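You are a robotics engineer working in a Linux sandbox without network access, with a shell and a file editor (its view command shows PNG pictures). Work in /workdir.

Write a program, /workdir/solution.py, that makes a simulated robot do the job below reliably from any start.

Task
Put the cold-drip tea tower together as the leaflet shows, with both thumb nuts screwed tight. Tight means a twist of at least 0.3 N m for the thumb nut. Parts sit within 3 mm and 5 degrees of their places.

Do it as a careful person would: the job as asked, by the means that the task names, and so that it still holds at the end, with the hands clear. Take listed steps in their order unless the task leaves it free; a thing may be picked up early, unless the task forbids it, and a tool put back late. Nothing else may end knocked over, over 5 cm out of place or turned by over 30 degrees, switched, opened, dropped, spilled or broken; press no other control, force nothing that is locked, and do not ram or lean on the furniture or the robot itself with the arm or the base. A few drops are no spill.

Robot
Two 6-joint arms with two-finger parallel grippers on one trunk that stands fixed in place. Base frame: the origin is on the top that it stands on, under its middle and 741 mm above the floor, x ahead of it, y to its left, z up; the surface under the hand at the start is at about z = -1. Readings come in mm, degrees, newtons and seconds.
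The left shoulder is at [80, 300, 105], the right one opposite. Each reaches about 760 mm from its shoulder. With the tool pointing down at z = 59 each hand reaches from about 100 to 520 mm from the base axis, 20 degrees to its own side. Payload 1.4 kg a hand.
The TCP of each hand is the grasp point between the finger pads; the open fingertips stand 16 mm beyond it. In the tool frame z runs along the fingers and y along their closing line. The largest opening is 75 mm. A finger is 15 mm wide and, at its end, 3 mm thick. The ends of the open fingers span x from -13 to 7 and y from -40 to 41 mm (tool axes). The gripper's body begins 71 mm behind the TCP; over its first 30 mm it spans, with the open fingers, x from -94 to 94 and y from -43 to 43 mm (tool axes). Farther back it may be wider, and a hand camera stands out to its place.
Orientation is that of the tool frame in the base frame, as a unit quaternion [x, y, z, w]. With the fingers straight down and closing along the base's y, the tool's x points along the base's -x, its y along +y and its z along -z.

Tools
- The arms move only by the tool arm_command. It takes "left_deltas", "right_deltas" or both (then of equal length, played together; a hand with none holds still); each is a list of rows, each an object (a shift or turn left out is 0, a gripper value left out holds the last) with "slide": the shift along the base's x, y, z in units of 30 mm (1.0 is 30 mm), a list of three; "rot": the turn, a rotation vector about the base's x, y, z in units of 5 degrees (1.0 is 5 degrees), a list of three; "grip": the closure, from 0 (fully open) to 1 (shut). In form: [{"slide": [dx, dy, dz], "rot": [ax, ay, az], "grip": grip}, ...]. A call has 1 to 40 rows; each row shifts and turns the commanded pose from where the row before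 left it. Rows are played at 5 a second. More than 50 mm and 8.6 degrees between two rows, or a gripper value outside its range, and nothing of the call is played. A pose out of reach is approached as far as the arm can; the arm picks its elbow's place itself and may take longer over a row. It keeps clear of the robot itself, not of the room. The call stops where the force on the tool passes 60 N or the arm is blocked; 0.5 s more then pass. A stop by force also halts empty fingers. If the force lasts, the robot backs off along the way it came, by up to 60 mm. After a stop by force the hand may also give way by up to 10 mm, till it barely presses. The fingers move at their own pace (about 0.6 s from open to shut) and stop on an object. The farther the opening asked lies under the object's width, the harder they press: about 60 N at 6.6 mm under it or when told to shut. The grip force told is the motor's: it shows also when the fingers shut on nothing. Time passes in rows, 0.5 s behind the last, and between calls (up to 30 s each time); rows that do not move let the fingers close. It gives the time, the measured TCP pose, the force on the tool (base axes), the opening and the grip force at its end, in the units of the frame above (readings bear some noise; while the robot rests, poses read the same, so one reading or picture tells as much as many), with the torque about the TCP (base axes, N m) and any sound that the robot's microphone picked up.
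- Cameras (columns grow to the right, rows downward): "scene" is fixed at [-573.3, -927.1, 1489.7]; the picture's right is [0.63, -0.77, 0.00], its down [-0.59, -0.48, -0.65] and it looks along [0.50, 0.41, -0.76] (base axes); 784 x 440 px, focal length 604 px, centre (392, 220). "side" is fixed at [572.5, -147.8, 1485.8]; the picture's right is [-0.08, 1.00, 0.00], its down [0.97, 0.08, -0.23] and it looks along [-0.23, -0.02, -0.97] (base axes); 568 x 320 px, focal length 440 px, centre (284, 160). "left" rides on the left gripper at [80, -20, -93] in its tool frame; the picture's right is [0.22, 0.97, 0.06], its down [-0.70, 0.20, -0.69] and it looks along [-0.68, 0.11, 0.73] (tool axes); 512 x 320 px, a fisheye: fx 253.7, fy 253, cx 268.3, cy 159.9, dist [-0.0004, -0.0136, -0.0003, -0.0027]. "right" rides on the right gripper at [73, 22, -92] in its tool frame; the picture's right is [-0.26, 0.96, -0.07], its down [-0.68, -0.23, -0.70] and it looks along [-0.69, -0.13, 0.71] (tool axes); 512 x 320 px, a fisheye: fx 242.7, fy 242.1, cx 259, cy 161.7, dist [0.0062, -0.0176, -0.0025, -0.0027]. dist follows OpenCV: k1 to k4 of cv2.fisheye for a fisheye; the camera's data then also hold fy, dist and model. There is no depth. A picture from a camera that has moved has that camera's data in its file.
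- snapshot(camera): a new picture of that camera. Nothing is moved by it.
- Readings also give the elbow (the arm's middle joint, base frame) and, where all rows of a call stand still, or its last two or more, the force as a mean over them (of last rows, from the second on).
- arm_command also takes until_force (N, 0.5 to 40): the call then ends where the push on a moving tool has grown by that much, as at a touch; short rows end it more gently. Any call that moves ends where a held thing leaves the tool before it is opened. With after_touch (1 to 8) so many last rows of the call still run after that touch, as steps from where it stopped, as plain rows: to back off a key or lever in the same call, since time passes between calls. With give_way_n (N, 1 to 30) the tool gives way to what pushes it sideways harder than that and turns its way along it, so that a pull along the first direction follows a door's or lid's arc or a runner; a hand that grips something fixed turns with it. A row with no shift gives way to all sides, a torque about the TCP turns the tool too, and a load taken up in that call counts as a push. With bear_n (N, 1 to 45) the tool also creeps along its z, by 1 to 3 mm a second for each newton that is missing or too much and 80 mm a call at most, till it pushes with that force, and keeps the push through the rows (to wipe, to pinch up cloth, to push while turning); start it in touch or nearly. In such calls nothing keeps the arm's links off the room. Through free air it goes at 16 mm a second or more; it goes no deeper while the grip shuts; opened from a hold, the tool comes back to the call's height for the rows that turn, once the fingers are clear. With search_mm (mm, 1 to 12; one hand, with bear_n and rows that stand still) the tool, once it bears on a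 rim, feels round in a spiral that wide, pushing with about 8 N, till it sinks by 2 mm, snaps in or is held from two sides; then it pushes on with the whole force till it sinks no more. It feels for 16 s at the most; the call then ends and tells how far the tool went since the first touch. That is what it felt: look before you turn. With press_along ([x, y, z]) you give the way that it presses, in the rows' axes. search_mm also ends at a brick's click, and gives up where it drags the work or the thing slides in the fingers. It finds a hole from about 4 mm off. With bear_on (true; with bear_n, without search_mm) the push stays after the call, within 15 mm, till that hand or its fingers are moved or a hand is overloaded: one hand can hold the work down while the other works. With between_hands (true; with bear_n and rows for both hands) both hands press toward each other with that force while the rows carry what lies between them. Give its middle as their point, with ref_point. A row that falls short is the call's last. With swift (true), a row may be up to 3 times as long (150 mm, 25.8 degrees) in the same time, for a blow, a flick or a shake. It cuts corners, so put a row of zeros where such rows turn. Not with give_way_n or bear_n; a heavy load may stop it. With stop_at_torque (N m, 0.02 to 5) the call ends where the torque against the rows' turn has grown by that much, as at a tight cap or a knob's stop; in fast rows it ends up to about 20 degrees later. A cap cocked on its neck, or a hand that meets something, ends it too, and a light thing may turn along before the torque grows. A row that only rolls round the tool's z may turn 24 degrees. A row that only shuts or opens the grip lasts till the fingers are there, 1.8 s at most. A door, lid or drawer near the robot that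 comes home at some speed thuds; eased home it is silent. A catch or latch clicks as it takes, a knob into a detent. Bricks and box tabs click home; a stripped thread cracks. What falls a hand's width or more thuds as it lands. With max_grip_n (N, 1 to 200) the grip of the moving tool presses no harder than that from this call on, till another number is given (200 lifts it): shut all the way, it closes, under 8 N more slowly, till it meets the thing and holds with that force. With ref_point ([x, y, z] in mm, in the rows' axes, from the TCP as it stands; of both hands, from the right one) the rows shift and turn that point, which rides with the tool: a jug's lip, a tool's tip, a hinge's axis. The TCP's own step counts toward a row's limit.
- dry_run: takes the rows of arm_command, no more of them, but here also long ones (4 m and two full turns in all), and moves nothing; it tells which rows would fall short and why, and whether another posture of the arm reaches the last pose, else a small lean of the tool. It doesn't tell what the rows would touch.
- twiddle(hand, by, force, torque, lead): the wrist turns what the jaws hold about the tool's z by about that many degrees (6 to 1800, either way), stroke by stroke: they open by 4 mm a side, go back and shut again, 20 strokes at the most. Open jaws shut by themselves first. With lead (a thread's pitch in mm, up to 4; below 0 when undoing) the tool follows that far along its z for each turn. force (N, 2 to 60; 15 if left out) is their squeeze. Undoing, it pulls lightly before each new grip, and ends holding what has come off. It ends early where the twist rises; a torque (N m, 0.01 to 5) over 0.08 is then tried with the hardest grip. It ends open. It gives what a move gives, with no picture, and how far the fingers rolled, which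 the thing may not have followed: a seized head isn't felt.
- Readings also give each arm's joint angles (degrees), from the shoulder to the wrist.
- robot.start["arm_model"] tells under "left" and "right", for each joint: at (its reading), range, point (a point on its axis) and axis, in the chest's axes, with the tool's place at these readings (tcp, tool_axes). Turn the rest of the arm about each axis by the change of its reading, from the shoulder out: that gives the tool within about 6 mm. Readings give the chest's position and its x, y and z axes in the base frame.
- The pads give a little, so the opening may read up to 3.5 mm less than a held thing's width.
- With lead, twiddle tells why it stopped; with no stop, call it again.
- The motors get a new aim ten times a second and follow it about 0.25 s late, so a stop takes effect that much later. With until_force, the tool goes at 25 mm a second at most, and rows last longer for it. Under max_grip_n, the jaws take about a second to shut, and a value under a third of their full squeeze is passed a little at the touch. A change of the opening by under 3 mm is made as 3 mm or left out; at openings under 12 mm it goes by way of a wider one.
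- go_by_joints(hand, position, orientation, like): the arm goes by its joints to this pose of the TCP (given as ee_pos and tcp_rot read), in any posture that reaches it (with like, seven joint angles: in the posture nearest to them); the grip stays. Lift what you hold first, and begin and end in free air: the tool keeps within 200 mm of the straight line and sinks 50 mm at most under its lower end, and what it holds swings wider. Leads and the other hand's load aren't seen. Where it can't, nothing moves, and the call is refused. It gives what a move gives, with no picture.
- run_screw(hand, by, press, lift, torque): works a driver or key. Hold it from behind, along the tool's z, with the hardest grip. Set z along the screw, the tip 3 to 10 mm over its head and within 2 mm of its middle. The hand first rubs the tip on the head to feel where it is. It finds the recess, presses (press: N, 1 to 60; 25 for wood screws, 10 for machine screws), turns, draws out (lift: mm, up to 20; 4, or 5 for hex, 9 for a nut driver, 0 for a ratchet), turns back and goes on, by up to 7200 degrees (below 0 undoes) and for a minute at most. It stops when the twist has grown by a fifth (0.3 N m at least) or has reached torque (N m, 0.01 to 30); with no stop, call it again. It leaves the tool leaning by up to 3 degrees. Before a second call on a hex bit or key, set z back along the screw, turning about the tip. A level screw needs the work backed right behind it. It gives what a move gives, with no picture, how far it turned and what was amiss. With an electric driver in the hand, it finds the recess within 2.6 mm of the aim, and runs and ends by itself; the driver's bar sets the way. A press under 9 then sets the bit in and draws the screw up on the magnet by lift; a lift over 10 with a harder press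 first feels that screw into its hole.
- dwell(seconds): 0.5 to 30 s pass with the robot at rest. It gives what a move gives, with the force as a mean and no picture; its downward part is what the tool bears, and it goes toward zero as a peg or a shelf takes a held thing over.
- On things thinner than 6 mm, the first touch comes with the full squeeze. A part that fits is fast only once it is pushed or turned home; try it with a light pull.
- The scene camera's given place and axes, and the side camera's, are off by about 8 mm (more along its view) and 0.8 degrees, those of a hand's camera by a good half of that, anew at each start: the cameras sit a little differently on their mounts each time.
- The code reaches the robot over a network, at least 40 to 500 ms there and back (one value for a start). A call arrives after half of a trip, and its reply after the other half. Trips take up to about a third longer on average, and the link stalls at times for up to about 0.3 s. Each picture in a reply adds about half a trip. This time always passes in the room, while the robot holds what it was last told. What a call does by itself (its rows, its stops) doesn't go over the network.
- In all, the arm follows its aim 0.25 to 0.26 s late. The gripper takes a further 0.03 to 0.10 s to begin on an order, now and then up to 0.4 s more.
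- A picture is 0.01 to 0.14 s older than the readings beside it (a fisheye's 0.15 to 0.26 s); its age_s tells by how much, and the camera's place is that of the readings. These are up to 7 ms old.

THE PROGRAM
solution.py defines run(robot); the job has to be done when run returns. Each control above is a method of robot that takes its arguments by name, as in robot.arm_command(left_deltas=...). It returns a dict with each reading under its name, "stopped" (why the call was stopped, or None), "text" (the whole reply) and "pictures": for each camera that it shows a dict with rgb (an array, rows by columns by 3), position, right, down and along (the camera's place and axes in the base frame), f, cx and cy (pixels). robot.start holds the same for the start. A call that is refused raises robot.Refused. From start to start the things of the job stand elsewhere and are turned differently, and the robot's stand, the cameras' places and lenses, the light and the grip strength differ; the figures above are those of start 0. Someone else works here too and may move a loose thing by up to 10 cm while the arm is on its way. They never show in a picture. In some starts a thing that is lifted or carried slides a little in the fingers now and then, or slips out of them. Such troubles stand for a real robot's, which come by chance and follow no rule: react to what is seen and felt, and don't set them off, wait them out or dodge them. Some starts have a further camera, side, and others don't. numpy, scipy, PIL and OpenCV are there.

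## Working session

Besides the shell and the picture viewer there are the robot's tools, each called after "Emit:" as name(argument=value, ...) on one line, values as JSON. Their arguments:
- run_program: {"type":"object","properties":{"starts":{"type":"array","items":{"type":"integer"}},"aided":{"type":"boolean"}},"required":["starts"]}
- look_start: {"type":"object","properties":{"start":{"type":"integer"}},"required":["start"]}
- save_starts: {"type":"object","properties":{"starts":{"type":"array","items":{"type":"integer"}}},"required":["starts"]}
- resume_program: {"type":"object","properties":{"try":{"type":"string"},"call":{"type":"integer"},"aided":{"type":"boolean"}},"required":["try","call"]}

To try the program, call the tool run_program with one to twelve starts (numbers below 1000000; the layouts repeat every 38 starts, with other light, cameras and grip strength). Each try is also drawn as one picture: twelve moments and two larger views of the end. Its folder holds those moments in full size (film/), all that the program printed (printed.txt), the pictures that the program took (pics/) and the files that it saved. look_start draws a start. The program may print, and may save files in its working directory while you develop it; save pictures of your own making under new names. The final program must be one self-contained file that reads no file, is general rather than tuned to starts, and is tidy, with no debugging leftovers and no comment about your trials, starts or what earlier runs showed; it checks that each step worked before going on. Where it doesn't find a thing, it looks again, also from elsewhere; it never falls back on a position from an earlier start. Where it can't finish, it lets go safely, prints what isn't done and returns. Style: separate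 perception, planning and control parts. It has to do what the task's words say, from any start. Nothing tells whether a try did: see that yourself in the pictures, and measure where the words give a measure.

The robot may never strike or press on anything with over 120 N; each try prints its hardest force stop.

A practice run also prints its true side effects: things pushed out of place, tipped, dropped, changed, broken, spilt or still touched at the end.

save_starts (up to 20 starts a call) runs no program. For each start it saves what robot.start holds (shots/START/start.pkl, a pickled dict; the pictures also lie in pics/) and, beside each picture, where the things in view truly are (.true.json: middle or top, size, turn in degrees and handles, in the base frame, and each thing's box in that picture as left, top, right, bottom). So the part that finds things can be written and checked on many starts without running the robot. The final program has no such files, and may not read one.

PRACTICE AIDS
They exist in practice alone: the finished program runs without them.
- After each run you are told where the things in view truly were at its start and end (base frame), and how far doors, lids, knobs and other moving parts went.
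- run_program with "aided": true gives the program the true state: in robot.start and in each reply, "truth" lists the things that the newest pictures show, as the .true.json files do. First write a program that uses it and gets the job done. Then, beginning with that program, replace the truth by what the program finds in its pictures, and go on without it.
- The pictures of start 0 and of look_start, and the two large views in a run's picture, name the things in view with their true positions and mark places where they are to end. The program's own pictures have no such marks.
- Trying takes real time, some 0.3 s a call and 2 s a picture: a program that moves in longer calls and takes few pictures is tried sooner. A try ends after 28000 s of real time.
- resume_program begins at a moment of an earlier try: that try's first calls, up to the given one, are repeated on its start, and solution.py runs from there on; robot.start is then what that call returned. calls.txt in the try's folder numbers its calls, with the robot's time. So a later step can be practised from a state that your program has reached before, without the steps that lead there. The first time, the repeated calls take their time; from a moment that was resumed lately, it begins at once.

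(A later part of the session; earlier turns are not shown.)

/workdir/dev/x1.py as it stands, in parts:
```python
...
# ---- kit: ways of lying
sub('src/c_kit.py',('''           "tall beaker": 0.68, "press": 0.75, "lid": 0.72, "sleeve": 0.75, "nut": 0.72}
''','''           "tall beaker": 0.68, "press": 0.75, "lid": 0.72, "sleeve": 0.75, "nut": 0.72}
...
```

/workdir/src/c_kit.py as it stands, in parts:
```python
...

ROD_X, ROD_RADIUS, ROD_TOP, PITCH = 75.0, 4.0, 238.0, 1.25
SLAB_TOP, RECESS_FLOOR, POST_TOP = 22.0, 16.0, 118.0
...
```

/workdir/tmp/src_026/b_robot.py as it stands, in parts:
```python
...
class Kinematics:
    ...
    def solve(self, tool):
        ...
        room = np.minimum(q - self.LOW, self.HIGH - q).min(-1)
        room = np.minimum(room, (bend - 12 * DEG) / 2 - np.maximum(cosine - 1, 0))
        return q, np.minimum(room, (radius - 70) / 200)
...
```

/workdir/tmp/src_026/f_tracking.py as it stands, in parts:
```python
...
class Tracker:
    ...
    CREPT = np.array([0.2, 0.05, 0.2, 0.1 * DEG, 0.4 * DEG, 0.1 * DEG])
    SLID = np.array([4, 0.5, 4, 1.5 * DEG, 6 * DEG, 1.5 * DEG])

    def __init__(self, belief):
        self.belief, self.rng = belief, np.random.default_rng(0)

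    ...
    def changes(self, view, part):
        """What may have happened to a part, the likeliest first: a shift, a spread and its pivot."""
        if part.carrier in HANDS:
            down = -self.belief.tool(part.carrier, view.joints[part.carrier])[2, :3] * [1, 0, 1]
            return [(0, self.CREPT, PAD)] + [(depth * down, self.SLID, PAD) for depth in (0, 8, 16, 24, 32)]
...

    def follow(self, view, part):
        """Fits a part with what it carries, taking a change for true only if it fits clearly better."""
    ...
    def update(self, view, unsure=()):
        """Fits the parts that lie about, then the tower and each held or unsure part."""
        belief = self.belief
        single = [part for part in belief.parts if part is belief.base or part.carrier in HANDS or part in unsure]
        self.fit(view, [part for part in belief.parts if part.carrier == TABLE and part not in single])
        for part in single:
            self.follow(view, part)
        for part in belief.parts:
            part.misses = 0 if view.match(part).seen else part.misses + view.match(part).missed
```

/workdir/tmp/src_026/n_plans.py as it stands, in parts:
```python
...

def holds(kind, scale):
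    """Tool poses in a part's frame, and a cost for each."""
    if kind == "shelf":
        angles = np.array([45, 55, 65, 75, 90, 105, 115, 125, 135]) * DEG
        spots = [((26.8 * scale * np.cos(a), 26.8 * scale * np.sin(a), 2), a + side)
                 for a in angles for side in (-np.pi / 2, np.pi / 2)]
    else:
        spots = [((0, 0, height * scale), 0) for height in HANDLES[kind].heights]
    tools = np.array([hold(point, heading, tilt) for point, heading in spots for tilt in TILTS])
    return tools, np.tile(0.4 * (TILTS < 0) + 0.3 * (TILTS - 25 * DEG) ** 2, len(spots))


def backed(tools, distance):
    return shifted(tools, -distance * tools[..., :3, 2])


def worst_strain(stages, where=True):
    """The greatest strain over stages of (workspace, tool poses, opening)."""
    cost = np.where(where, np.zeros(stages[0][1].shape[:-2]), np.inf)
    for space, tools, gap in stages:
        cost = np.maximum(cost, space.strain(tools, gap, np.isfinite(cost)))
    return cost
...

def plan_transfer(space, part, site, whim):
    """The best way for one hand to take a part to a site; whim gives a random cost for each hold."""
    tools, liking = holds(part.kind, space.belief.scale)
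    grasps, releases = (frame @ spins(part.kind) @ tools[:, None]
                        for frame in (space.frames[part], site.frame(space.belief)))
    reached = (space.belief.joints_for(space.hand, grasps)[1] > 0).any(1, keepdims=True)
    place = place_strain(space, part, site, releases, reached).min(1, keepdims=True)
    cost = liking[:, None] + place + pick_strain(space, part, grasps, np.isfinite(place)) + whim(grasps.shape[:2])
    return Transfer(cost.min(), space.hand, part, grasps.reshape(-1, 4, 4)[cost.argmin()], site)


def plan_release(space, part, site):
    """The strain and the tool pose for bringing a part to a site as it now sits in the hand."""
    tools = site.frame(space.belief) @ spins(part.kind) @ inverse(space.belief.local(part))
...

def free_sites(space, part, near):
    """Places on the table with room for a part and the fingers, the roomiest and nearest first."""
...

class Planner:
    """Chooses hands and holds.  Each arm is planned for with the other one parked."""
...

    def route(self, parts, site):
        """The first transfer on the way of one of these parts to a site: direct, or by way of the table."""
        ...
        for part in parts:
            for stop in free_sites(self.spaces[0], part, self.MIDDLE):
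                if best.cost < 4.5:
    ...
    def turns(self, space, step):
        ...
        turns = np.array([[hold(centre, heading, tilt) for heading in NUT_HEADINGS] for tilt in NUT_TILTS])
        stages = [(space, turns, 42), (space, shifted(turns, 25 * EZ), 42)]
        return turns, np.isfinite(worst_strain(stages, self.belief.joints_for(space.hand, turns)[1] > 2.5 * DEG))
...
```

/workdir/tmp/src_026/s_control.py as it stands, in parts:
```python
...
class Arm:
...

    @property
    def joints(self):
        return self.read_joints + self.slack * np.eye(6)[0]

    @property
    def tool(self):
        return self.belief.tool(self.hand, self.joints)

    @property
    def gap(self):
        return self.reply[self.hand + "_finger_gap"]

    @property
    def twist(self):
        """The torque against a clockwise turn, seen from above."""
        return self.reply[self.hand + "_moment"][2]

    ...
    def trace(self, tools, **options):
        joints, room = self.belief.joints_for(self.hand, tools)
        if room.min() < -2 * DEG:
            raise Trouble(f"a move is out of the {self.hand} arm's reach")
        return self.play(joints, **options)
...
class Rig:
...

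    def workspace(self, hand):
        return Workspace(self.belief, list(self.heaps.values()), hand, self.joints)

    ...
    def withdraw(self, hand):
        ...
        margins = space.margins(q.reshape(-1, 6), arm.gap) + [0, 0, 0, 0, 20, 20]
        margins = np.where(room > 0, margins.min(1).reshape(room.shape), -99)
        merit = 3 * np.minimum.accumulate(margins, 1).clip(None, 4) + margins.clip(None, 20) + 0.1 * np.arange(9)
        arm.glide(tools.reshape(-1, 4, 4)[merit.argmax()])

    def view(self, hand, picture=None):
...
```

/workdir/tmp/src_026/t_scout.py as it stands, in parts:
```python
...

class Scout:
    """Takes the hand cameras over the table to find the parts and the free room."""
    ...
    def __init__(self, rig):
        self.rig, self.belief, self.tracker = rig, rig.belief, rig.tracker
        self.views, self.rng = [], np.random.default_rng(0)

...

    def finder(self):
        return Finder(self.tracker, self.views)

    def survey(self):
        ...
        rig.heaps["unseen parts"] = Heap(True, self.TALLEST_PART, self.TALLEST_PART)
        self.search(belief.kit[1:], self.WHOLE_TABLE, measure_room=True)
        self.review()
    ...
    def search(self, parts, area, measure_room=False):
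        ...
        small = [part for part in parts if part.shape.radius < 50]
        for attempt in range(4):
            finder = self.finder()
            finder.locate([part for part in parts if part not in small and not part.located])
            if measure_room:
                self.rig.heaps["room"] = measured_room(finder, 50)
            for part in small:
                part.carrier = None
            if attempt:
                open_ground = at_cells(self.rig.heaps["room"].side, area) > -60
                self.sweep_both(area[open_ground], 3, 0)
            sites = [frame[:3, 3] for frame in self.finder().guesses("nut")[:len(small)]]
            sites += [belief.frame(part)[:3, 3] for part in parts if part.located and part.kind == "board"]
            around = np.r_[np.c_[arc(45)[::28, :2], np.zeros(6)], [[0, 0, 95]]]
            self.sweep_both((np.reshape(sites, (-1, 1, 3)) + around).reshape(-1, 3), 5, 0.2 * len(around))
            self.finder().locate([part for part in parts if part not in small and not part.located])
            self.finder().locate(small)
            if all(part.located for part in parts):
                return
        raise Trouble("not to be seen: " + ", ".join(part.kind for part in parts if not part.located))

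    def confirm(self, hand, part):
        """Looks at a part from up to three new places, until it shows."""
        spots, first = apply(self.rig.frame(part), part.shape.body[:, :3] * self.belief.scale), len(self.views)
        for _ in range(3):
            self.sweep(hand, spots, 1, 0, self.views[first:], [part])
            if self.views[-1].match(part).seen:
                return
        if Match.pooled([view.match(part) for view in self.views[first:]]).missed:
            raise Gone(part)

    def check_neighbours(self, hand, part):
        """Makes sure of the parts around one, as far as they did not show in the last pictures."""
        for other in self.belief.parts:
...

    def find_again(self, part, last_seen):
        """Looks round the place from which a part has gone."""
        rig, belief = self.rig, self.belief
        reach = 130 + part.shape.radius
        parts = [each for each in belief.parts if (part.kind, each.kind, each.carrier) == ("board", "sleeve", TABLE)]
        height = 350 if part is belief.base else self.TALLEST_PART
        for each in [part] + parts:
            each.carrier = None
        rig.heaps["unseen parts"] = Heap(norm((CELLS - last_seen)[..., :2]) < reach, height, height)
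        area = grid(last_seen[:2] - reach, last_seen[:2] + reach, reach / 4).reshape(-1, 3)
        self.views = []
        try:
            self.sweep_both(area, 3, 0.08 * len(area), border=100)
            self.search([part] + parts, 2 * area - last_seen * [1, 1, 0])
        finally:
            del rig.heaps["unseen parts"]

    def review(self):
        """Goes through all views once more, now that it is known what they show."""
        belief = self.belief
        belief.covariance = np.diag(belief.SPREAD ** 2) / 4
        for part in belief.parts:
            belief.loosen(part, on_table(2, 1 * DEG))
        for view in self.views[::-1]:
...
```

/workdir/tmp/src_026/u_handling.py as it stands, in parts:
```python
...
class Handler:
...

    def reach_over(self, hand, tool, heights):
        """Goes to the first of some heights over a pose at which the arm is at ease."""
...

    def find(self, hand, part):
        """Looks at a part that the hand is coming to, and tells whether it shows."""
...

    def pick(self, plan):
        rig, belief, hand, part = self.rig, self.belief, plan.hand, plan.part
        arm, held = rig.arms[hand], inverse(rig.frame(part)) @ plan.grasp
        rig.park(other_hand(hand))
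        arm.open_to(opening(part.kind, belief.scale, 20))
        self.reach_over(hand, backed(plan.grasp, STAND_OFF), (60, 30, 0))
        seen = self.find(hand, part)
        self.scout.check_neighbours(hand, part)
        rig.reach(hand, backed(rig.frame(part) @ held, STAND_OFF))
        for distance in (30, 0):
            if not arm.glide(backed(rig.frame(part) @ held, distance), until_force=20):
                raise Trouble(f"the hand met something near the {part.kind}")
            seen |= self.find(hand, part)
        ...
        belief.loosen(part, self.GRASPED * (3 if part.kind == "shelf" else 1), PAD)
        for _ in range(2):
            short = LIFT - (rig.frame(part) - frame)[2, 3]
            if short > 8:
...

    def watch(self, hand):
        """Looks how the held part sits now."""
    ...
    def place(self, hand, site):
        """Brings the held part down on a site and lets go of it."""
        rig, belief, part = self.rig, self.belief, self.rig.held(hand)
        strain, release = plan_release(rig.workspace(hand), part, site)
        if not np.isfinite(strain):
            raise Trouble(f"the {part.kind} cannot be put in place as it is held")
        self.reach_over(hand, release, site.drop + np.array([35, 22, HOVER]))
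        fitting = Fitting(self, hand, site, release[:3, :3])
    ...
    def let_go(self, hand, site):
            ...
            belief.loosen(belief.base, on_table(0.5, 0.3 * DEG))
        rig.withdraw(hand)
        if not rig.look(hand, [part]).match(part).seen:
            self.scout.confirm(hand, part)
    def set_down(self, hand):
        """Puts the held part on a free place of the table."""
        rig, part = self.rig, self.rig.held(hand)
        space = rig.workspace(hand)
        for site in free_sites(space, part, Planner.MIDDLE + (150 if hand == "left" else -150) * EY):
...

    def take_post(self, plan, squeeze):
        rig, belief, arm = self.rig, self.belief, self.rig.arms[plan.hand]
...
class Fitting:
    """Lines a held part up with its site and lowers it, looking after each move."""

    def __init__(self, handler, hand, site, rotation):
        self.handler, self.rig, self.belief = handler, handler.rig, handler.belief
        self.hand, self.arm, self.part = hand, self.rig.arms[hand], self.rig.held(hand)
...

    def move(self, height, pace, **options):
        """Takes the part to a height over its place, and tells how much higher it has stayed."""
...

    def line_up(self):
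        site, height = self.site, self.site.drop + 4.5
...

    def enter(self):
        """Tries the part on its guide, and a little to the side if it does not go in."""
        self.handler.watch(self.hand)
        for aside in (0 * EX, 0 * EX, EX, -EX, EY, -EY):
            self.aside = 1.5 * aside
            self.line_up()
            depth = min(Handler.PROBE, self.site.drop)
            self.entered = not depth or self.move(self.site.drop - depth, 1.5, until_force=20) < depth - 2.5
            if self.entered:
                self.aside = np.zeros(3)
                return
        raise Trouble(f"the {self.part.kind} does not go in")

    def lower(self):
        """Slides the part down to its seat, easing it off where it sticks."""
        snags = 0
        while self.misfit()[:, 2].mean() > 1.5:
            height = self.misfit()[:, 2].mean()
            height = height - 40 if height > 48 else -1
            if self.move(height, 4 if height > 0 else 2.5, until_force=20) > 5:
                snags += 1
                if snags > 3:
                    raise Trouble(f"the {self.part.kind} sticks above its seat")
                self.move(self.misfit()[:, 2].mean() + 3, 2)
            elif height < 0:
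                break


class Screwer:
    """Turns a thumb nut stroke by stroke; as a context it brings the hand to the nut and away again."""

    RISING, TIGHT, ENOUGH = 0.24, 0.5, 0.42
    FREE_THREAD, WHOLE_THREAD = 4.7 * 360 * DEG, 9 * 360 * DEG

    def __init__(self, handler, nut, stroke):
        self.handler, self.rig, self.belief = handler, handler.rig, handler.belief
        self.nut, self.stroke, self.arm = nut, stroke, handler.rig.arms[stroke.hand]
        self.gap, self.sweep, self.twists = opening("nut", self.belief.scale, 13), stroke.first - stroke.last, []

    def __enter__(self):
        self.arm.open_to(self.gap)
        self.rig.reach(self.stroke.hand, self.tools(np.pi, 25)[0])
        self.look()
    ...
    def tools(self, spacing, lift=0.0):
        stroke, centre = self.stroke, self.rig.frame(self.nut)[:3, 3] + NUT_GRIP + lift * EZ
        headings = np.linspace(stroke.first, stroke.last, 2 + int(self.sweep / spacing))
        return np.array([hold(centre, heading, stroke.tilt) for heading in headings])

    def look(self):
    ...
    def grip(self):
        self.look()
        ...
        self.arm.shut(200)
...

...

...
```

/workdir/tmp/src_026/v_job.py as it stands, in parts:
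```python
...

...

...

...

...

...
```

View /workdir/tmp/a.png

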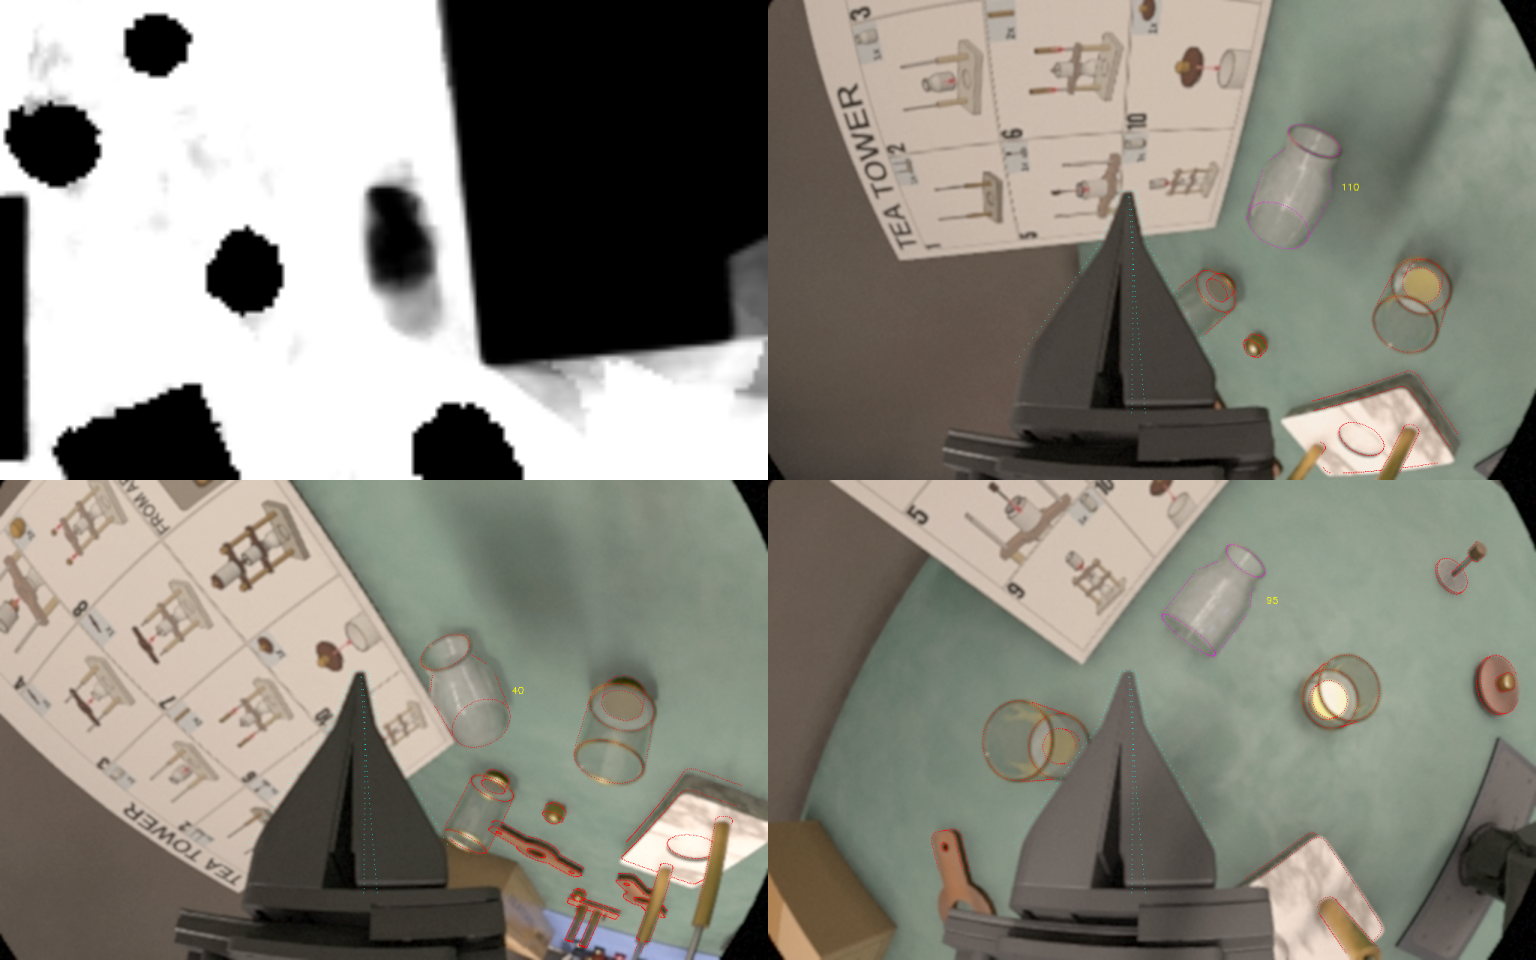

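```bash
cd /workdir/dev && cat > x2.py <<'E'
from ed import *
sub('src/b_robot.py',('(bend - 12 * DEG) / 2 -','(bend - 14 * DEG) / 3 -'))
# ---- plans
cut('src/n_plans.py','def holds(kind','def backed','''def holds(kind, scale):
    """Tool poses in the frame of a standing part, and a cost for each."""
    if kind == "shelf":
        angles = np.array([45, 55, 65, 75, 90, 105, 115, 125, 135]) * DEG
        spots = [((26.8 * scale * np.cos(a), 26.8 * scale * np.sin(a), 2), a + side)
                 for a in angles for side in (-np.pi / 2, np.pi / 2)]
    else:
        spots = [((0, 0, height * scale), 0) for height in HANDLES[kind].heights]
    tools = np.array([hold(point, heading, tilt) for point, heading in spots for tilt in TILTS])
    return tools, np.tile(0.4 * (TILTS < 0) + 0.3 * (TILTS - 25 * DEG) ** 2, len(spots))


def fallen_holds(kind, scale):
    """The same for a part on its side; shallow holds keep the fingertips off the table."""
    choices = list(itertools.product(HANDLES[kind].heights, np.r_[-135:-30:10, 35:140:10] * DEG, (0, 3, 6)))
    tools = [pose((height + 8) * scale * EZ, tool_rotation(0, tilt)) @ pose(-PAD - short * EZ)
             for height, tilt, short in choices]
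    return np.array(tools), np.array([0.1 * short + 0.4 * (tilt < 0) for _, tilt, short in choices])


''')
cut('src/n_plans.py','def plan_transfer','def plan_release','''def plan_transfer(space, part, site, whim):
    """The best way for one hand to take a part to a site; whim gives a random cost for each hold."""
    belief, frame = space.belief, space.frames[part]
    tools, liking = (fallen_holds if has_fallen(frame) else holds)(part.kind, belief.scale)
    grasps, releases = (at @ spins(part.kind) @ tools[:, None] for at in (frame, site.frame(belief)))
    usable = (belief.joints_for(space.hand, grasps)[1] > 0) & (np.abs(grasps[..., 2, 1]) < 0.3)
    place = place_strain(space, part, site, releases, usable.any(1, keepdims=True)).min(1, keepdims=True)
    pick = pick_strain(space, part, grasps, usable & np.isfinite(place))
    cost = liking[:, None] + place + pick + whim(pick.shape)
    return Transfer(cost.min(), space.hand, part, grasps.reshape(-1, 4, 4)[cost.argmin()], site)


''')
cut('src/n_plans.py','def free_sites','class Planner','''def free_sites(space, part, near, lying):
    """Places on the table with room for a part and the fingers, the roomiest and nearest first.

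    If asked for, places at which the part lies on its side follow those at which it stands.
    """
    belief, chosen = space.belief, []
    spots = grid((170, -505), (545, 505), 25).reshape(-1, 3)
    others = [each for each in belief.parts if each.carrier == TABLE and each is not part]
    room = np.min([beside_parts(belief, others, spots)] + [at_cells(heap.side, spots) for heap in space.heaps], 0)
    room = room - part.shape.radius * belief.scale
    merit = np.minimum(room, 90) - norm(spots - near) / 6
    merit[room < (12 if part.kind == "shelf" else 30)] = -np.inf
    while len(chosen) < 8 and np.isfinite(merit.max()):
        chosen.append(spots[merit.argmax()])
        merit[norm(spots - chosen[-1]) < 90] = -np.inf
    yaws = (0, 90, 45, 135) if part.kind == "shelf" else (0,)
    frames = [upright(spot, yaw * DEG) for spot in chosen for yaw in yaws]
    for rest in itertools.islice(fallen_poses(part.kind, belief.scale), int(lying)):
        frames += [upright(spot, yaw * DEG) @ rest for spot in chosen[:4] for yaw in (180, 135, 225, 90, 270)]
    return [Site(TABLE, frame, 0.0, 4.0) for frame in frames]


''')
sub('src/n_plans.py',('free_sites(self.spaces[0], part, self.MIDDLE):','free_sites(self.spaces[0], part, self.MIDDLE, has_fallen(self.belief.frame(part))):'),
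('stages = [(space, turns, 42), (space, shifted(turns, 25 * EZ), 42)]','stages = [(space, shifted(turns, z * EZ), 42) for z in (0, 28)]'))
# ---- tracking
cut('src/f_tracking.py','''        if part.carrier in HANDS:
            down''','    def follow','''        belief = self.belief
        if part.carrier in HANDS:
            down = -belief.tool(part.carrier, view.joints[part.carrier])[2, :3] * [1, 0, 1]
            slides = [(depth * down, self.SLID, PAD) for depth in (0, 8, 16, 24, 32)]
            return [(0, self.CREPT, PAD), *slides, (0, self.SWUNG, PAD)]
        if part.carrier == TABLE:
            return [(0, spread, None) for spread in (np.zeros(6), on_table(3, 2 * DEG), on_table(12, 6 * DEG))]
        rises = [4, 12] + [THREAD_START * belief.scale - part.local[2, 3]] * (part.kind in ("shelf", "sleeve"))
        return [(0, np.zeros(6), None)] + [(rise * EZ, self.CAUGHT, None) for rise in rises]

''')
sub('src/f_tracking.py',('''1.5 * DEG, 6 * DEG, 1.5 * DEG])
''','''1.5 * DEG, 6 * DEG, 1.5 * DEG])
    SWUNG = np.array([3, 0.5, 3, 1.5 * DEG, 20 * DEG, 1.5 * DEG])
    CAUGHT = np.array([2, 2, 4, 3 * DEG, 3 * DEG, 0.5 * DEG])
'''))
sub('src/c_kit.py',('ROD_X, ROD_RADIUS, ROD_TOP, PITCH = 75.0, 4.0, 238.0, 1.25','ROD_X, ROD_RADIUS, ROD_TOP, THREAD_START, PITCH = 75.0, 4.0, 238.0, 224.0, 1.25'))
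# ---- control
sub('src/s_control.py',('''        if room.min() < -2 * DEG:
''','''        if room.min() < min(self.belief.joints_for(self.hand, self.tool)[1], 0) - 2 * DEG:
'''),
('''        margins = np.where(room > 0, margins.min(1).reshape(room.shape), -99)
        merit = 3 * np.minimum.accumulate(margins, 1).clip(None, 4) + margins.clip(None, 20) + 0.1 * np.arange(9)
        arm.glide(tools.reshape(-1, 4, 4)[merit.argmax()])
''','''        margins = margins.min(1).reshape(room.shape)
        merit = 3 * np.minimum.accumulate(margins, 1).clip(None, 4) + margins.clip(None, 20) + 0.1 * np.arange(9)
        reached = np.minimum.accumulate(room, 1) > min(self.belief.joints_for(hand, arm.tool)[1] - 0.5 * DEG, 0)
        if reached.any() and margins[:, 0].min() < 25:
            arm.glide(tools[reached][merit[reached].argmax()])
'''))
sub('src/t_scout.py',('''    def finder(self):
        return Finder(self.tracker, self.views)
''','''    def finder(self):
        return Finder(self.tracker, self.views, self.region)
'''),('self.views, self.rng = [], np.random.default_rng(0)','self.views, self.region, self.rng = [], True, np.random.default_rng(0)'))
cut('src/t_scout.py','        self.search(belief.kit[1:]','    def confirm','''        for attempt in range(4):
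            if attempt:
                self.sweep_open_ground(self.WHOLE_TABLE, 3)
            if self.search(belief.kit[1:], fallen=attempt > 1, measure_room=True):
                break
        else:
            raise Trouble("not to be seen: " + ", ".join(part.kind for part in belief.kit if not part.located))
        self.review()
        rig.heaps = {"room": measured_room(self.finder(), 30)}

    def sweep_open_ground(self, area, most):
        area = area[(at_cells(self.rig.heaps["room"].side, area) > -60) & (area[:, 0] > 0)]
        self.sweep_both(area, most, 0.08 * len(area) * (not self.views), border=100)

    def search(self, parts, fallen, measure_room=False):
        """Looks closer at whatever covers the table, and tells whether the parts were found."""
        small = [part for part in parts if part.shape.radius < 50]
        finder = self.finder()
        finder.locate([part for part in parts if part not in small and not part.located])
        if measure_room:
            self.rig.heaps["room"] = measured_room(finder, 50)
        for part in small:
            part.carrier = None
        sites = [frame[:3, 3] for frame in self.finder().guesses("nut")[:len(small)]]
        sites += [part.local[:3, 3] for part in parts if part.located and part.kind == "board"]
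        around = np.r_[np.c_[arc(45)[::28, :2], np.zeros(6)], [[0, 0, 95]]]
        self.sweep_both((np.reshape(sites, (-1, 1, 3)) + around).reshape(-1, 3), 5, 0.2 * len(around))
        self.finder().locate([part for part in parts if part not in small and not part.located])
        self.finder().locate(small, fallen)
        return all(part.located for part in parts)

''')
cut('src/t_scout.py','    def find_again','    def review','''    def find_again(self, part, last_seen):
        """Looks in ever wider circles round the pose from which a part has gone."""
        rig, belief, centre = self.rig, self.belief, last_seen[:2, 3]
        parts = [part] + [each for each in belief.parts
                          if (part.kind, each.kind, each.carrier) == ("board", "sleeve", TABLE)]
        for each in parts:
            each.carrier = None
        away, height = norm(CELLS[..., :2] - centre), 350 if part is belief.base else self.TALLEST_PART
        rig.heaps["unseen parts"], self.views = Heap(away < 130 + part.shape.radius, height, height), []
        try:
            for reach in np.array([130, 130, 260, 500]) + part.shape.radius:
                self.region = away < 1.3 * reach
                self.sweep_open_ground(grid(centre - reach, centre + reach, reach / 4).reshape(-1, 3), 3)
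                if self.search(parts, fallen=True):
                    break
            else:
                raise Lost(f"the {part.kind} is nowhere to be seen")
        finally:
            del rig.heaps["unseen parts"]
        if part is belief.base and part.local[:3, 0] @ last_seen[:3, 0] < 0:
            part.local = part.local @ upright((0, 0, 0), np.pi)

''')
sub('src/t_scout.py',('''class Scout:''','''class Lost(Trouble):
    """A part has been looked for everywhere in vain."""


class Scout:'''))
E
python x2.py; cat p2.py | head -40
```

```text
from lib import *
np.set_printoptions(precision=0)
def check(b,H,label):
    J={h:parked(h) for h in HANDS}; t0=time.time(); out=[]
    def planner(): return Planner([Workspace(b,H,h,J) for h in HANDS])
    def drag():
        ph,sh=planner().drag(); b.put(b.base,TABLE,shifted(b.frame(b.base),sh),np.zeros(6)); out.append('DRAG'+ph.hand[0])
    try:
      for step in STEPS:
        ps=[p for p in b.kit if p.kind==step.kind and p.carrier==TABLE]; site=site_of(step,b)
        if not ps: p=[p for p in b.kit if p.kind==step.kind and not p.located][0]
        for k in range(6 if ps else 0):
            P=planner().route(ps,site)
            if P is None: out.append(step.name); drag(); continue
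            p=P.part
            if P.site is site: out.append('%s%.1f'%(P.hand[0],P.cost)); break
            out.append('relay:'+step.kind); b.put(p,TABLE,P.site.frame(b),np.zeros(6))
        else:
            if ps: out.append('FAIL')
        b.put(p,b.base,site.frame(b),np.zeros(6))
        for k in range(5 if step.kind=='nut' else 0):
            F=planner().free_stroke(step); out.append("free%s%.0f"%(F.hand[0],(F.first-F.last)/DEG) if F else "nofree"); S=planner().braced_stroke(step)
            if S: out.append('[%s %.0f t%.0f h%.0f%s]'%(S[1].hand[0],(S[1].first-S[1].last)/DEG,S[1].tilt/DEG,S[0].tool[2,3],' same' if norm(S[0].tool[:2,3]-b.frame(p)[:2,3])<50 else '')); break
            out.append('screw'); drag()
    except Trouble as e: out.append('FAIL '+str(e))
    print(label,*out,'%.0fs'%(time.time()-t0),flush=True)
if __name__=='__main__':
  for a in sys.argv[1:]:
    if 'start' in a: b,H=ck(os.path.basename(a)); H=list(H.values())
    else: s0,T,b,H=world(int(a))
    check(b,H,a)
```

```bash
cd /workdir/dev && cat > x3.py <<'E'
from ed import *
sub('src/t_scout.py',('''        parts = [part] + [each for each in belief.parts
                          if (part.kind, each.kind, each.carrier) == ("board", "sleeve", TABLE)]
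        for each in parts:
            each.carrier = None
''','''        parts, part.carrier = [part], None
'''),('''                if self.search(parts, fallen=True):
''','''                for other in belief.parts:
                    together = {part.kind, other.kind} <= {"board", "sleeve"} and other.carrier == TABLE
                    if together and Match.pooled([view.match(other) for view in self.views]).missed:
                        parts, other.carrier = parts + [other], None
                if self.search(parts, fallen=True):
'''))
cut('src/u_handling.py','    def reach_over','    def find(','''    def easy_over(self, hand, tool, heights):
        """The first of some poses over one at which the arm is at ease."""
        tools = shifted(tool, np.outer(heights, EZ))
        strain = self.rig.workspace(hand).strain(tools, self.rig.arms[hand].gap)
        return tools[np.append(strain[:-1] < 1.5, True).argmax()]

''')
sub('src/u_handling.py',('    def pick(self, plan):\n','    def grasp(self, plan):\n'),
('self.reach_over(hand, backed(plan.grasp, STAND_OFF), (60, 30, 0))','rig.reach(hand, self.easy_over(hand, backed(plan.grasp, STAND_OFF), (60, 30, 0)))'))
cut('src/u_handling.py','''        for _ in range(2):
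            short = LIFT''','    def watch','''
    def pick(self, plan):
        """Takes a part and lifts it straight up, clear of its peg and its neighbours."""
        self.grasp(plan)
        arm, start = self.rig.arms[plan.hand], self.rig.frame(plan.part)[2, 3]
        for _ in range(2):
            short = LIFT + start - self.rig.frame(plan.part)[2, 3]
            if short > 8:
                arm.glide(self.easy_over(plan.hand, arm.tool, short + np.array([50, 25, 0])), 6)
                self.watch(plan.hand)

''')
cut('src/u_handling.py','        self.reach_over(hand, release','    def take_post','''        rig.reach(hand, self.easy_over(hand, release, site.drop + np.array([35, 22, HOVER])))
        self.fit(hand, site, release[:3, :3])

    def fit(self, hand, site, rotation):
        fitting = Fitting(self, hand, site, rotation)
        try:
            fitting.enter()
            fitting.lower()
        except Trouble:
            if self.grips(hand, fitting.part.kind):
                fitting.back_out()
                raise
            if not fitting.entered:
                raise
        self.let_go(hand, site)

    def reseat(self, plan):
        """Takes hold of a part that has caught on the way to its seat, and brings it home."""
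        self.grasp(plan)
        self.fit(plan.hand, plan.site, plan.grasp[:3, :3])

    def let_go(self, hand, site):
        rig, belief, part = self.rig, self.belief, self.rig.held(hand)
        frame, seat = rig.frame(part), site.frame(belief)
        rig.arms[hand].open_to(opening(part.kind, belief.scale, 14))
        if site.carrier == TABLE:
            belief.put(part, TABLE, shifted(seat, (frame - seat)[:3, 3] * [1, 1, 0]), on_table(2, 1.5 * DEG))
        else:
            belief.put(part, site.carrier, seat, self.SEATED)
            belief.loosen(belief.base, on_table(0.5, 0.3 * DEG))
        rig.withdraw(hand)
        if not rig.look(hand, [part]).match(part).seen:
            self.scout.confirm(hand, part)

    def set_down(self, hand):
        """Puts the held part on a free place of the table."""
        space, part = self.rig.workspace(hand), self.rig.held(hand)
        sites = free_sites(space, part, Planner.MIDDLE + (150 if hand == "left" else -150) * EY, lying=True)
        costs = np.array([plan_release(space, part, site)[0] + 9 * has_fallen(site.local) for site in sites])
        if not np.isfinite(costs).any():
            raise Trouble(f"there is no room to put the {part.kind} down")
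        self.place(hand, sites[np.argmin(costs + np.linspace(0, 2, len(sites)))])

''')
sub('src/u_handling.py',('''        rig, belief, part = self.rig, self.belief, self.rig.held(hand)
        strain, release''','''        rig, part = self.rig, self.rig.held(hand)
        strain, release'''))
cut('src/u_handling.py','    def enter(self)','class Screwer','''    def enter(self):
        """Tries the part on its guide, and a little to the side if it does not go in."""
        self.handler.watch(self.hand)
        depth = min(self.PROBE, self.site.drop)
        self.entered = self.misfit()[:, 2].max() < self.site.drop - self.PROBE
        asides = [0 * EX, 0 * EX, EX, -EX, EY, -EY]
        while not self.entered:
            if not asides:
                raise Trouble(f"the {self.part.kind} does not go in")
            self.aside = 1.5 * asides.pop(0)
            self.line_up()
            self.entered = not depth or self.move(self.site.drop - depth, 1.5, until_force=20) < depth - 2.5
        self.aside = np.zeros(3)

    def wiggle(self):
        """Circles under a light push, so that the part slips off a ledge."""
        angle = np.arange(0, 720, 45) * DEG
        steps = np.c_[1.5 * np.cos(angle), 1.5 * np.sin(angle), np.zeros((len(angle), 3)), DEG * np.sin(1.5 * angle)]
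        self.arm.trace(nudged(self.tool_at(self.height - 3), steps), until_force=25)
        self.look(True)

    def lower(self):
        """Slides the part down to its seat, working it loose where it sticks."""
        snags = 0
        while self.height > 1.5:
            height = self.height - 40 if self.height > 48 else -1
            if self.move(height, 4 if height > 0 else 2.5, until_force=20) > 5:
                snags += 1
                if snags > 4:
                    raise Trouble(f"the {self.part.kind} sticks above its seat")
                self.move(self.height + 3, 2)
                if snags > 1:
                    self.wiggle()
            elif height < 0:
                break

    def back_out(self):
        """Lifts the part straight off its guide."""
        for _ in range(3):
            short = self.site.drop + HOVER - self.misfit()[:, 2].min()
            if short > HOVER / 2:
                self.arm.glide(shifted(self.arm.tool, short * EZ), 4, until_force=25)
                self.look(True)


''')
cut('src/u_handling.py','    def move(self, height','    def line_up','''    @property
    def height(self):
        return self.misfit()[:, 2].mean()

    def look(self, touching):
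        if touching and self.site.carrier != TABLE:
            self.belief.loosen(self.belief.base, on_table(1.2, 0.6 * DEG))
        self.handler.watch(self.hand)

    def move(self, height, pace, **options):
        """Takes the part to a height over its place, and tells how much higher it has stayed."""
        self.arm.glide(self.tool_at(height), pace, **options)
        self.look(height < self.site.drop)
        return self.misfit()[:, 2].max() - height

''')
sub('src/u_handling.py',('''0.5 * DEG])
    PROBE = 6.0
''','''0.5 * DEG])
'''),('''looking after each move."""
''','''looking after each move."""

    PROBE = 6.0
'''),
('self.tools(np.pi, 25)[0])','self.tools(np.pi, 20)[0])'),
('''stroke.first - stroke.last, []
''','''stroke.first - stroke.last, []
        self.home = self.centre = self.rig.frame(nut)[:3, 3]
        self.lead = np.zeros(3)
'''),
('''        stroke, centre = self.stroke, self.rig.frame(self.nut)[:3, 3] + NUT_GRIP + lift * EZ
        headings = np.linspace(stroke.first, stroke.last, 2 + int(self.sweep / spacing))
        return np.array([hold(centre, heading, stroke.tilt) for heading in headings])
''','''        stroke, centre = self.stroke, self.rig.frame(self.nut)[:3, 3] + NUT_GRIP + lift * EZ
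        return np.array([hold(centre + share * self.lead, stroke.first - share * self.sweep, stroke.tilt)
                         for share in np.linspace(0, 1, 2 + int(self.sweep / spacing))])
'''),
('self.arm.settle(self.tools(np.pi)[0], 0.8, tries=2)','self.arm.settle(self.tools(np.pi)[0], 1.1)'),
('''            self.grip()
            if not self.turn_freely():
                break
''','''            self.grip()
            if self.counter_walking(stroke > 0) > 12 or not self.turn_freely():
                break
'''),
('''    def run_down(self):
''','''    def counter_walking(self, turned):
        """Leads the strokes against the way the tower walks under them, and tells how far it has come."""
        before, self.centre = self.centre, self.rig.frame(self.nut)[:3, 3] * [1, 1, 0]
        if not turned:
            self.home = before = self.centre
        self.lead = np.clip(self.lead - 0.6 * (self.centre - before) - 0.15 * (self.centre - self.home), -4, 4)
        return norm(self.centre - self.home)

    def run_down(self):
'''),('''        self.home = self.centre = self.rig.frame(nut)[:3, 3]
        self.lead = np.zeros(3)
''','''        self.home = self.centre = self.lead = np.zeros(3)
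'''))
cut('src/v_job.py','    def part_at','    def run_down','''    def part_at(self, step):
        """The part that sits on a step's guide, if there is one."""
        site = site_of(step, self.belief)
        for part in self.belief.parts:
            x, _, z = (self.belief.local(part) - site.local)[:3, 3]
            if (part.carrier, part.kind) == (site.carrier, step.kind) and abs(x) < 30 and z > -30:
                return part
        return None

    def is_seated(self, step):
        local = self.belief.local(self.part_at(step))
        offset = (local - site_of(step, self.belief).local)[:3, 3]
        return max(norm(offset[:2]), offset[2] - (step.kind == "nut")) < 3 and lean_of(local) < 5 * DEG

    def fit_part(self, step, variety):
        """Brings a part to a step's seat, by way of the table or with the tower pulled nearer if need be."""
        rig, site = self.rig, site_of(step, self.belief)
        for _ in range(8):
            parts = [part for part in self.belief.parts if part.kind == step.kind and part.carrier == TABLE]
            plan = rig.planner(variety).route(parts, site)
            if plan:
                self.handler.pick(plan)
                self.handler.place(plan.hand, plan.site)
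                if plan.site is site:
                    return
            elif rig.planner().can_grasp(parts):
                self.handler.drag_base(*rig.planner().drag())
        raise Trouble(f"the {step.name} cannot be brought within reach")

    def check_seat(self, step, variety):
        """Takes a second look at a part that seems to sit badly, and sets it right if it does."""
        if not self.is_seated(step):
            self.scout.confirm(self.rig.nearest_hand(self.part_at(step)), self.part_at(step))
        if not self.is_seated(step):
            plan = self.rig.planner(variety).direct([self.part_at(step)], site_of(step, self.belief))
            if np.isfinite(plan.cost):
                self.handler.reseat(plan)
        if not self.is_seated(step):
            raise Trouble(f"the {step.name} is not down on its seat")

''')
sub('src/v_job.py',('self.rig.frame(part)[:3, 3], None','self.rig.frame(part), None'),
('''                if not self.part_at(step):
                    self.fit_part(step, max(attempt - 1, 0))
                    if step.kind == "nut":
                        self.run_down(step)
                if step.kind == "nut":
                    self.tighten(step, attempt)
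                return
            except Trouble as error:
''','''                if not self.part_at(step):
                    self.fit_part(step, max(attempt - 1, 0))
                self.check_seat(step, attempt)
                if step.kind == "nut":
                    self.run_down(step)
                    self.tighten(step, attempt)
                return
            except Lost:
                raise
            except Trouble as error:
'''),
('''        stroke = self.rig.planner().free_stroke(step)
        if stroke:
''','''        stroke = self.rig.planner().free_stroke(step)
        if stroke and step not in self.begun:
            self.begun.add(step)
'''),('self.to_do, self.lost = list(STEPS), {}','self.to_do, self.begun, self.lost = list(STEPS), set(), {}'),
('''            if joint_distance(rig.joints[hand], parked(hand)) > 50:
                rig.withdraw(hand)
''','''            rig.withdraw(hand)
'''))
sub('src/s_control.py',('''    def workspace(self, hand):
''','''    def nearest_hand(self, part):
        return min(HANDS, key=lambda hand: norm((self.arms[hand].tool - self.frame(part))[:3, 3]))

    def workspace(self, hand):
'''))
sub('src/n_plans.py',('''    def route(self, parts''','''    def can_grasp(self, parts):
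        return any(np.isfinite(self.direct([part], Site(TABLE, self.belief.local(part), 0, 4)).cost) for part in parts)

    def route(self, parts'''))
E
python x3.py; cat > p3.py <<'E'
from lib import *
rng=np.random.default_rng(1)
for st in map(int,sys.argv[1:]):
    s0,T,b,H=world(st); J={h:parked(h) for h in HANDS}; out=[]; t0=time.time()
    planner=lambda: Planner([Workspace(b,H,h,J) for h in HANDS])
    for step in STEPS:
        ps=[p for p in b.kit if p.kind==step.kind and p.carrier==TABLE]; site=site_of(step,b)
        if not ps: continue
        p=ps[0]; rests=list(fallen_poses(p.kind,b.scale))
        if rests:
            c=b.frame(p)[:3,3]*[1,1,0]+b.level*EZ; sp=Workspace(b,H,'left',J).changed({p:None})
            for k in range(200):
                F=upright(c,rng.uniform(0,6.3))@pose((30+k/3)*EX)@rests[rng.integers(len(rests))]
                if sp.room(moved(F,p.shape.body*b.scale)+[0,0,5,0]).min()>2: break
            b.put(p,TABLE,F,np.zeros(6)); w=step.kind[:5]+':'
            for k in range(4):
                P=planner().route([p],site)
                if P is None: w+='FAIL(%d %d %d l%d g%d)'%(*F[:2,3],yaw_of(F@pose(rotation=turn_about(EY,-np.pi/2)))/DEG,lean_of(F)/DEG,planner().can_grasp([p])); break
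                w+='%s%.1f'%(P.hand[0],P.cost)
                if P.site is site: break
                w+='L' if has_fallen(P.site.local) else 'U'; b.put(p,TABLE,P.site.frame(b),np.zeros(6))
            out.append(w)
        b.put(p,b.base,site.frame(b),np.zeros(6))
    print(st,*out,'%.0fs'%(time.time()-t0),flush=True)
E
python p3.py 0 2 4 6 8 & python p3.py 1 3 5 7 9; wait
```

```text
0 caraf:r2.2 short:r2.8 press:r5.4Ll2.6 sleev:l1.7 sleev:l1.8 nut:r3.0 nut:r3.6 tall :r4.5Ll2.0 49s
2 caraf:r2.2 short:r4.1Lr2.1 press:r5.9Lr2.9 sleev:l2.7 sleev:l2.6 nut:l3.0 nut:r2.1 tall :r1.3 60s
1 caraf:r2.1 short:r4.4Lr1.1 press:r3.6 sleev:l1.7 sleev:l1.9 nut:l1.8 nut:l1.7 tall :FAIL(136 -246 42 l90 g0) 142s
4 caraf:r4.0Lr2.0 short:r1.2 press:r6.5Ll2.3 sleev:l1.9 sleev:l2.2 nut:r3.4 nut:l1.8 tall :r1.6 42s
6 caraf:r3.1 short:r3.1 press:r4.8Lr2.8 sleev:l2.3 sleev:l2.7 nut:l1.6 nut:l1.8 tall :r2.8 24s
3 caraf:l1.7 short:l1.6 press:r5.3Lr2.4 sleev:l2.1 sleev:l4.4Ur1.5 nut:l1.9 nut:l4.4Lr2.4 tall :r1.2 34s
8 caraf:r4.4Ll2.4 short:r3.9Lr1.7 press:FAIL(155 -221 -97 l102 g0) sleev:l1.7 sleev:l2.0 nut:r1.7 nut:l1.5 tall :r2.7 57s
5 caraf:r2.2 short:r4.2Lr1.8 press:r5.4Ll2.8 sleev:l1.8 sleev:FAIL(415 238 -111 l89 g0) nut:l1.7 nut:r2.5 tall :r4.3Lr1.5 109s
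7 caraf:r1.7 short:r1.8 press:r4.8Lr2.5 sleev:FAIL(193 289 -175 l89 g0) sleev:l1.9 nut:r2.9 nut:r3.4 tall :r2.2 78s
9 caraf:r1.9 short:r2.5 press:l4.7Ll2.3 sleev:l1.8 sleev:l4.5Ll2.1 nut:l1.5 nut:l4.5Ll1.9 tall :r1.1 80s
```

```bash
cd /workdir/dev && cat > x4.py <<'E'
from ed import *
sub('src/v_job.py',('''                self.handler.drag_base(*rig.planner().drag())
        raise Trouble(f"the {step.name} cannot be brought''','''                self.handler.drag_base(*rig.planner().drag())
            else:
                self.lose(parts[0])
                break
        raise Trouble(f"the {step.name} cannot be brought'''))
E
python x4.py; cat > t5.py <<'E'
from lib import *
for s in (0,2,3,4,5,6,7,8,9,10,11,12):
    L=getlog('026_start%d'%s); R=[(l[2]['real'],l[2].get('time')) for l in L[1:]]
    print(s,time.strftime('%H:%M',time.gmtime(R[0][0])),time.strftime('%H:%M',time.gmtime(R[-1][0])),open('/workdir/runs/026_start%d/notes.txt'%s).read().split('\n')[-2])
E
python t5.py; free -m; nproc; cat e3.py > e4.py; cat >> e4.py <<'E'
MODE={14:1,15:1,17:1,18:2,20:2,21:2}.get(int((''.join(c if c.isdigit() else ' ' for c in os.getcwd()).split() or [0])[-1]),0)
if MODE:
    Job.run_down=Job.tighten=lambda *a:None
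    _pk2=Handler.pick; DONE=set(); RNG=np.random.default_rng()
    def pick2(s,p):
        if p.part in DONE or (MODE==2 and p.part.kind not in SIDES): return _pk2(s,p)
        s.grasp(p); DONE.add(p.part); arm=s.rig.arms[p.hand]; arm.glide(shifted(arm.tool,(40 if MODE==1 else 28)*EZ))
        if MODE==2:
            try: arm.glide(swung(arm.tool,arm.tool[:3,3],unit(arm.tool[:3,2]*[1,1,0]+1e-3)*RNG.choice([-1,1])*30*DEG))
            except Trouble: pass
        arm.open_to(arm.gap+7); arm.shut(200); s.rig.robot.snapshot(camera='scene'); say('DROPPED',[(t['centre'],t.get('tilt')) for t in s.rig.robot.truth if KIND.get(t['name'])==p.part.kind]); s.watch(p.hand)
    Handler.pick=pick2
say('MODE',MODE,os.getcwd())
E
./mk.sh e4; ls -la ../runs/026_start0 | head -30; python - <<'E'
import pickle
L=pickle.load(open('/workdir/runs/026_start0/log.pkl','rb'))
print([l[2]['pictures'] for l in L if l[0]=='snapshot'][0].popitem()[1]['rgb'])
E
```

```text
0 20:03 20:59 real 3360.2928671836853 MB 470
2 20:03 20:55 real 3114.4747109413147 MB 343
3 20:03 21:03 real 3621.806683778763 MB 348
4 20:03 20:42 real 2383.5560233592987 MB 342
5 20:03 20:20 real 1069.9636340141296 MB 985
6 20:03 20:46 real 2606.268268108368 MB 339
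7 20:03 20:25 real 1303.3706035614014 MB 334
8 20:03 20:44 real 2442.972577571869 MB 333
9 20:03 20:23 real 1235.0909929275513 MB 513
10 20:03 21:20 real 4652.1337921619415 MB 347
11 20:03 20:20 real 1075.799919128418 MB 327
12 20:03 20:09 real 391.7833378314972 MB 324
               total        used        free      shared  buff/cache   available
Mem:            3984         407        3362          13         448        3577
Swap:              0           0           0
2
total 13896
drwxr-xr-x  5 agent agent    4096 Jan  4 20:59 .
drwxr-xr-x 56 agent agent    4096 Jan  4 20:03 ..
-rw-r--r--  1 agent agent   21144 Jan  1  1970 calls.txt
-rw-r--r--  1 agent agent  559964 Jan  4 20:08 ck_0.pkl
-rw-r--r--  1 agent agent  559964 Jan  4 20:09 ck_1.pkl
-rw-r--r--  1 agent agent  559965 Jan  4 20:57 ck_10.pkl
-rw-r--r--  1 agent agent  559964 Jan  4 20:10 ck_2.pkl
-rw-r--r--  1 agent agent  559964 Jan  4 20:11 ck_3.pkl
-rw-r--r--  1 agent agent  559964 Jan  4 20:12 ck_4.pkl
-rw-r--r--  1 agent agent  559964 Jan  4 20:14 ck_5.pkl
-rw-r--r--  1 agent agent  559964 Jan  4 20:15 ck_6.pkl
-rw-r--r--  1 agent agent  559965 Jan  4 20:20 ck_7.pkl
-rw-r--r--  1 agent agent  559965 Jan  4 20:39 ck_8.pkl
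-rw-r--r--  1 agent agent  559965 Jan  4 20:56 ck_9.pkl
drwxr-xr-x  2 agent agent    4096 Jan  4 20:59 film
-rw-r--r--  1 agent agent 1236191 Jan  1  1970 film.png
-rw-r--r--  1 agent agent 6585513 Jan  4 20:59 log.pkl
-rw-r--r--  1 agent agent   29189 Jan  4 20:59 notes.txt
drwxr-xr-x  2 agent agent   20480 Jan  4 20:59 pics
-rw-r--r--  1 agent agent      68 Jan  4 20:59 printed.txt
drwxr-xr-x  2 agent agent    4096 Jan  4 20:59 rgb
-rw-r--r--  1 agent agent  127618 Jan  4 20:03 solution.py
/workdir/runs/026_start0/rgb/0006.png
```

```bash
cd /workdir/dev && cat > x5.py <<'E'
from ed import *
sub('src/t_scout.py',('''        spots, first = apply(self.rig.frame(part), part.shape.body[:, :3] * self.belief.scale), len(self.views)
''','''        spots, self.views = apply(self.rig.frame(part), part.shape.body[:, :3] * self.belief.scale), []
'''),('self.views[first:]','self.views'),('''            if self.views[-1].match(part).seen:''','''            if any(view.match(part).seen for view in self.views):'''),
('''        rig.heaps = {"room": measured_room(self.finder(), 30)}
''','''        rig.heaps, self.views = {"room": measured_room(self.finder(), 30)}, []
'''),('''            del rig.heaps["unseen parts"]
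''','''            del rig.heaps["unseen parts"], self.views[:]
'''))
E
python x5.py; ./mk.sh e4; df -h /workdir | tail -1; python -m pyflakes ../solution.py 2>&1 | head
```

```text
/dev/vda        252G  4.9G   77G   6% /
python3.13: No module named pyflakes
```

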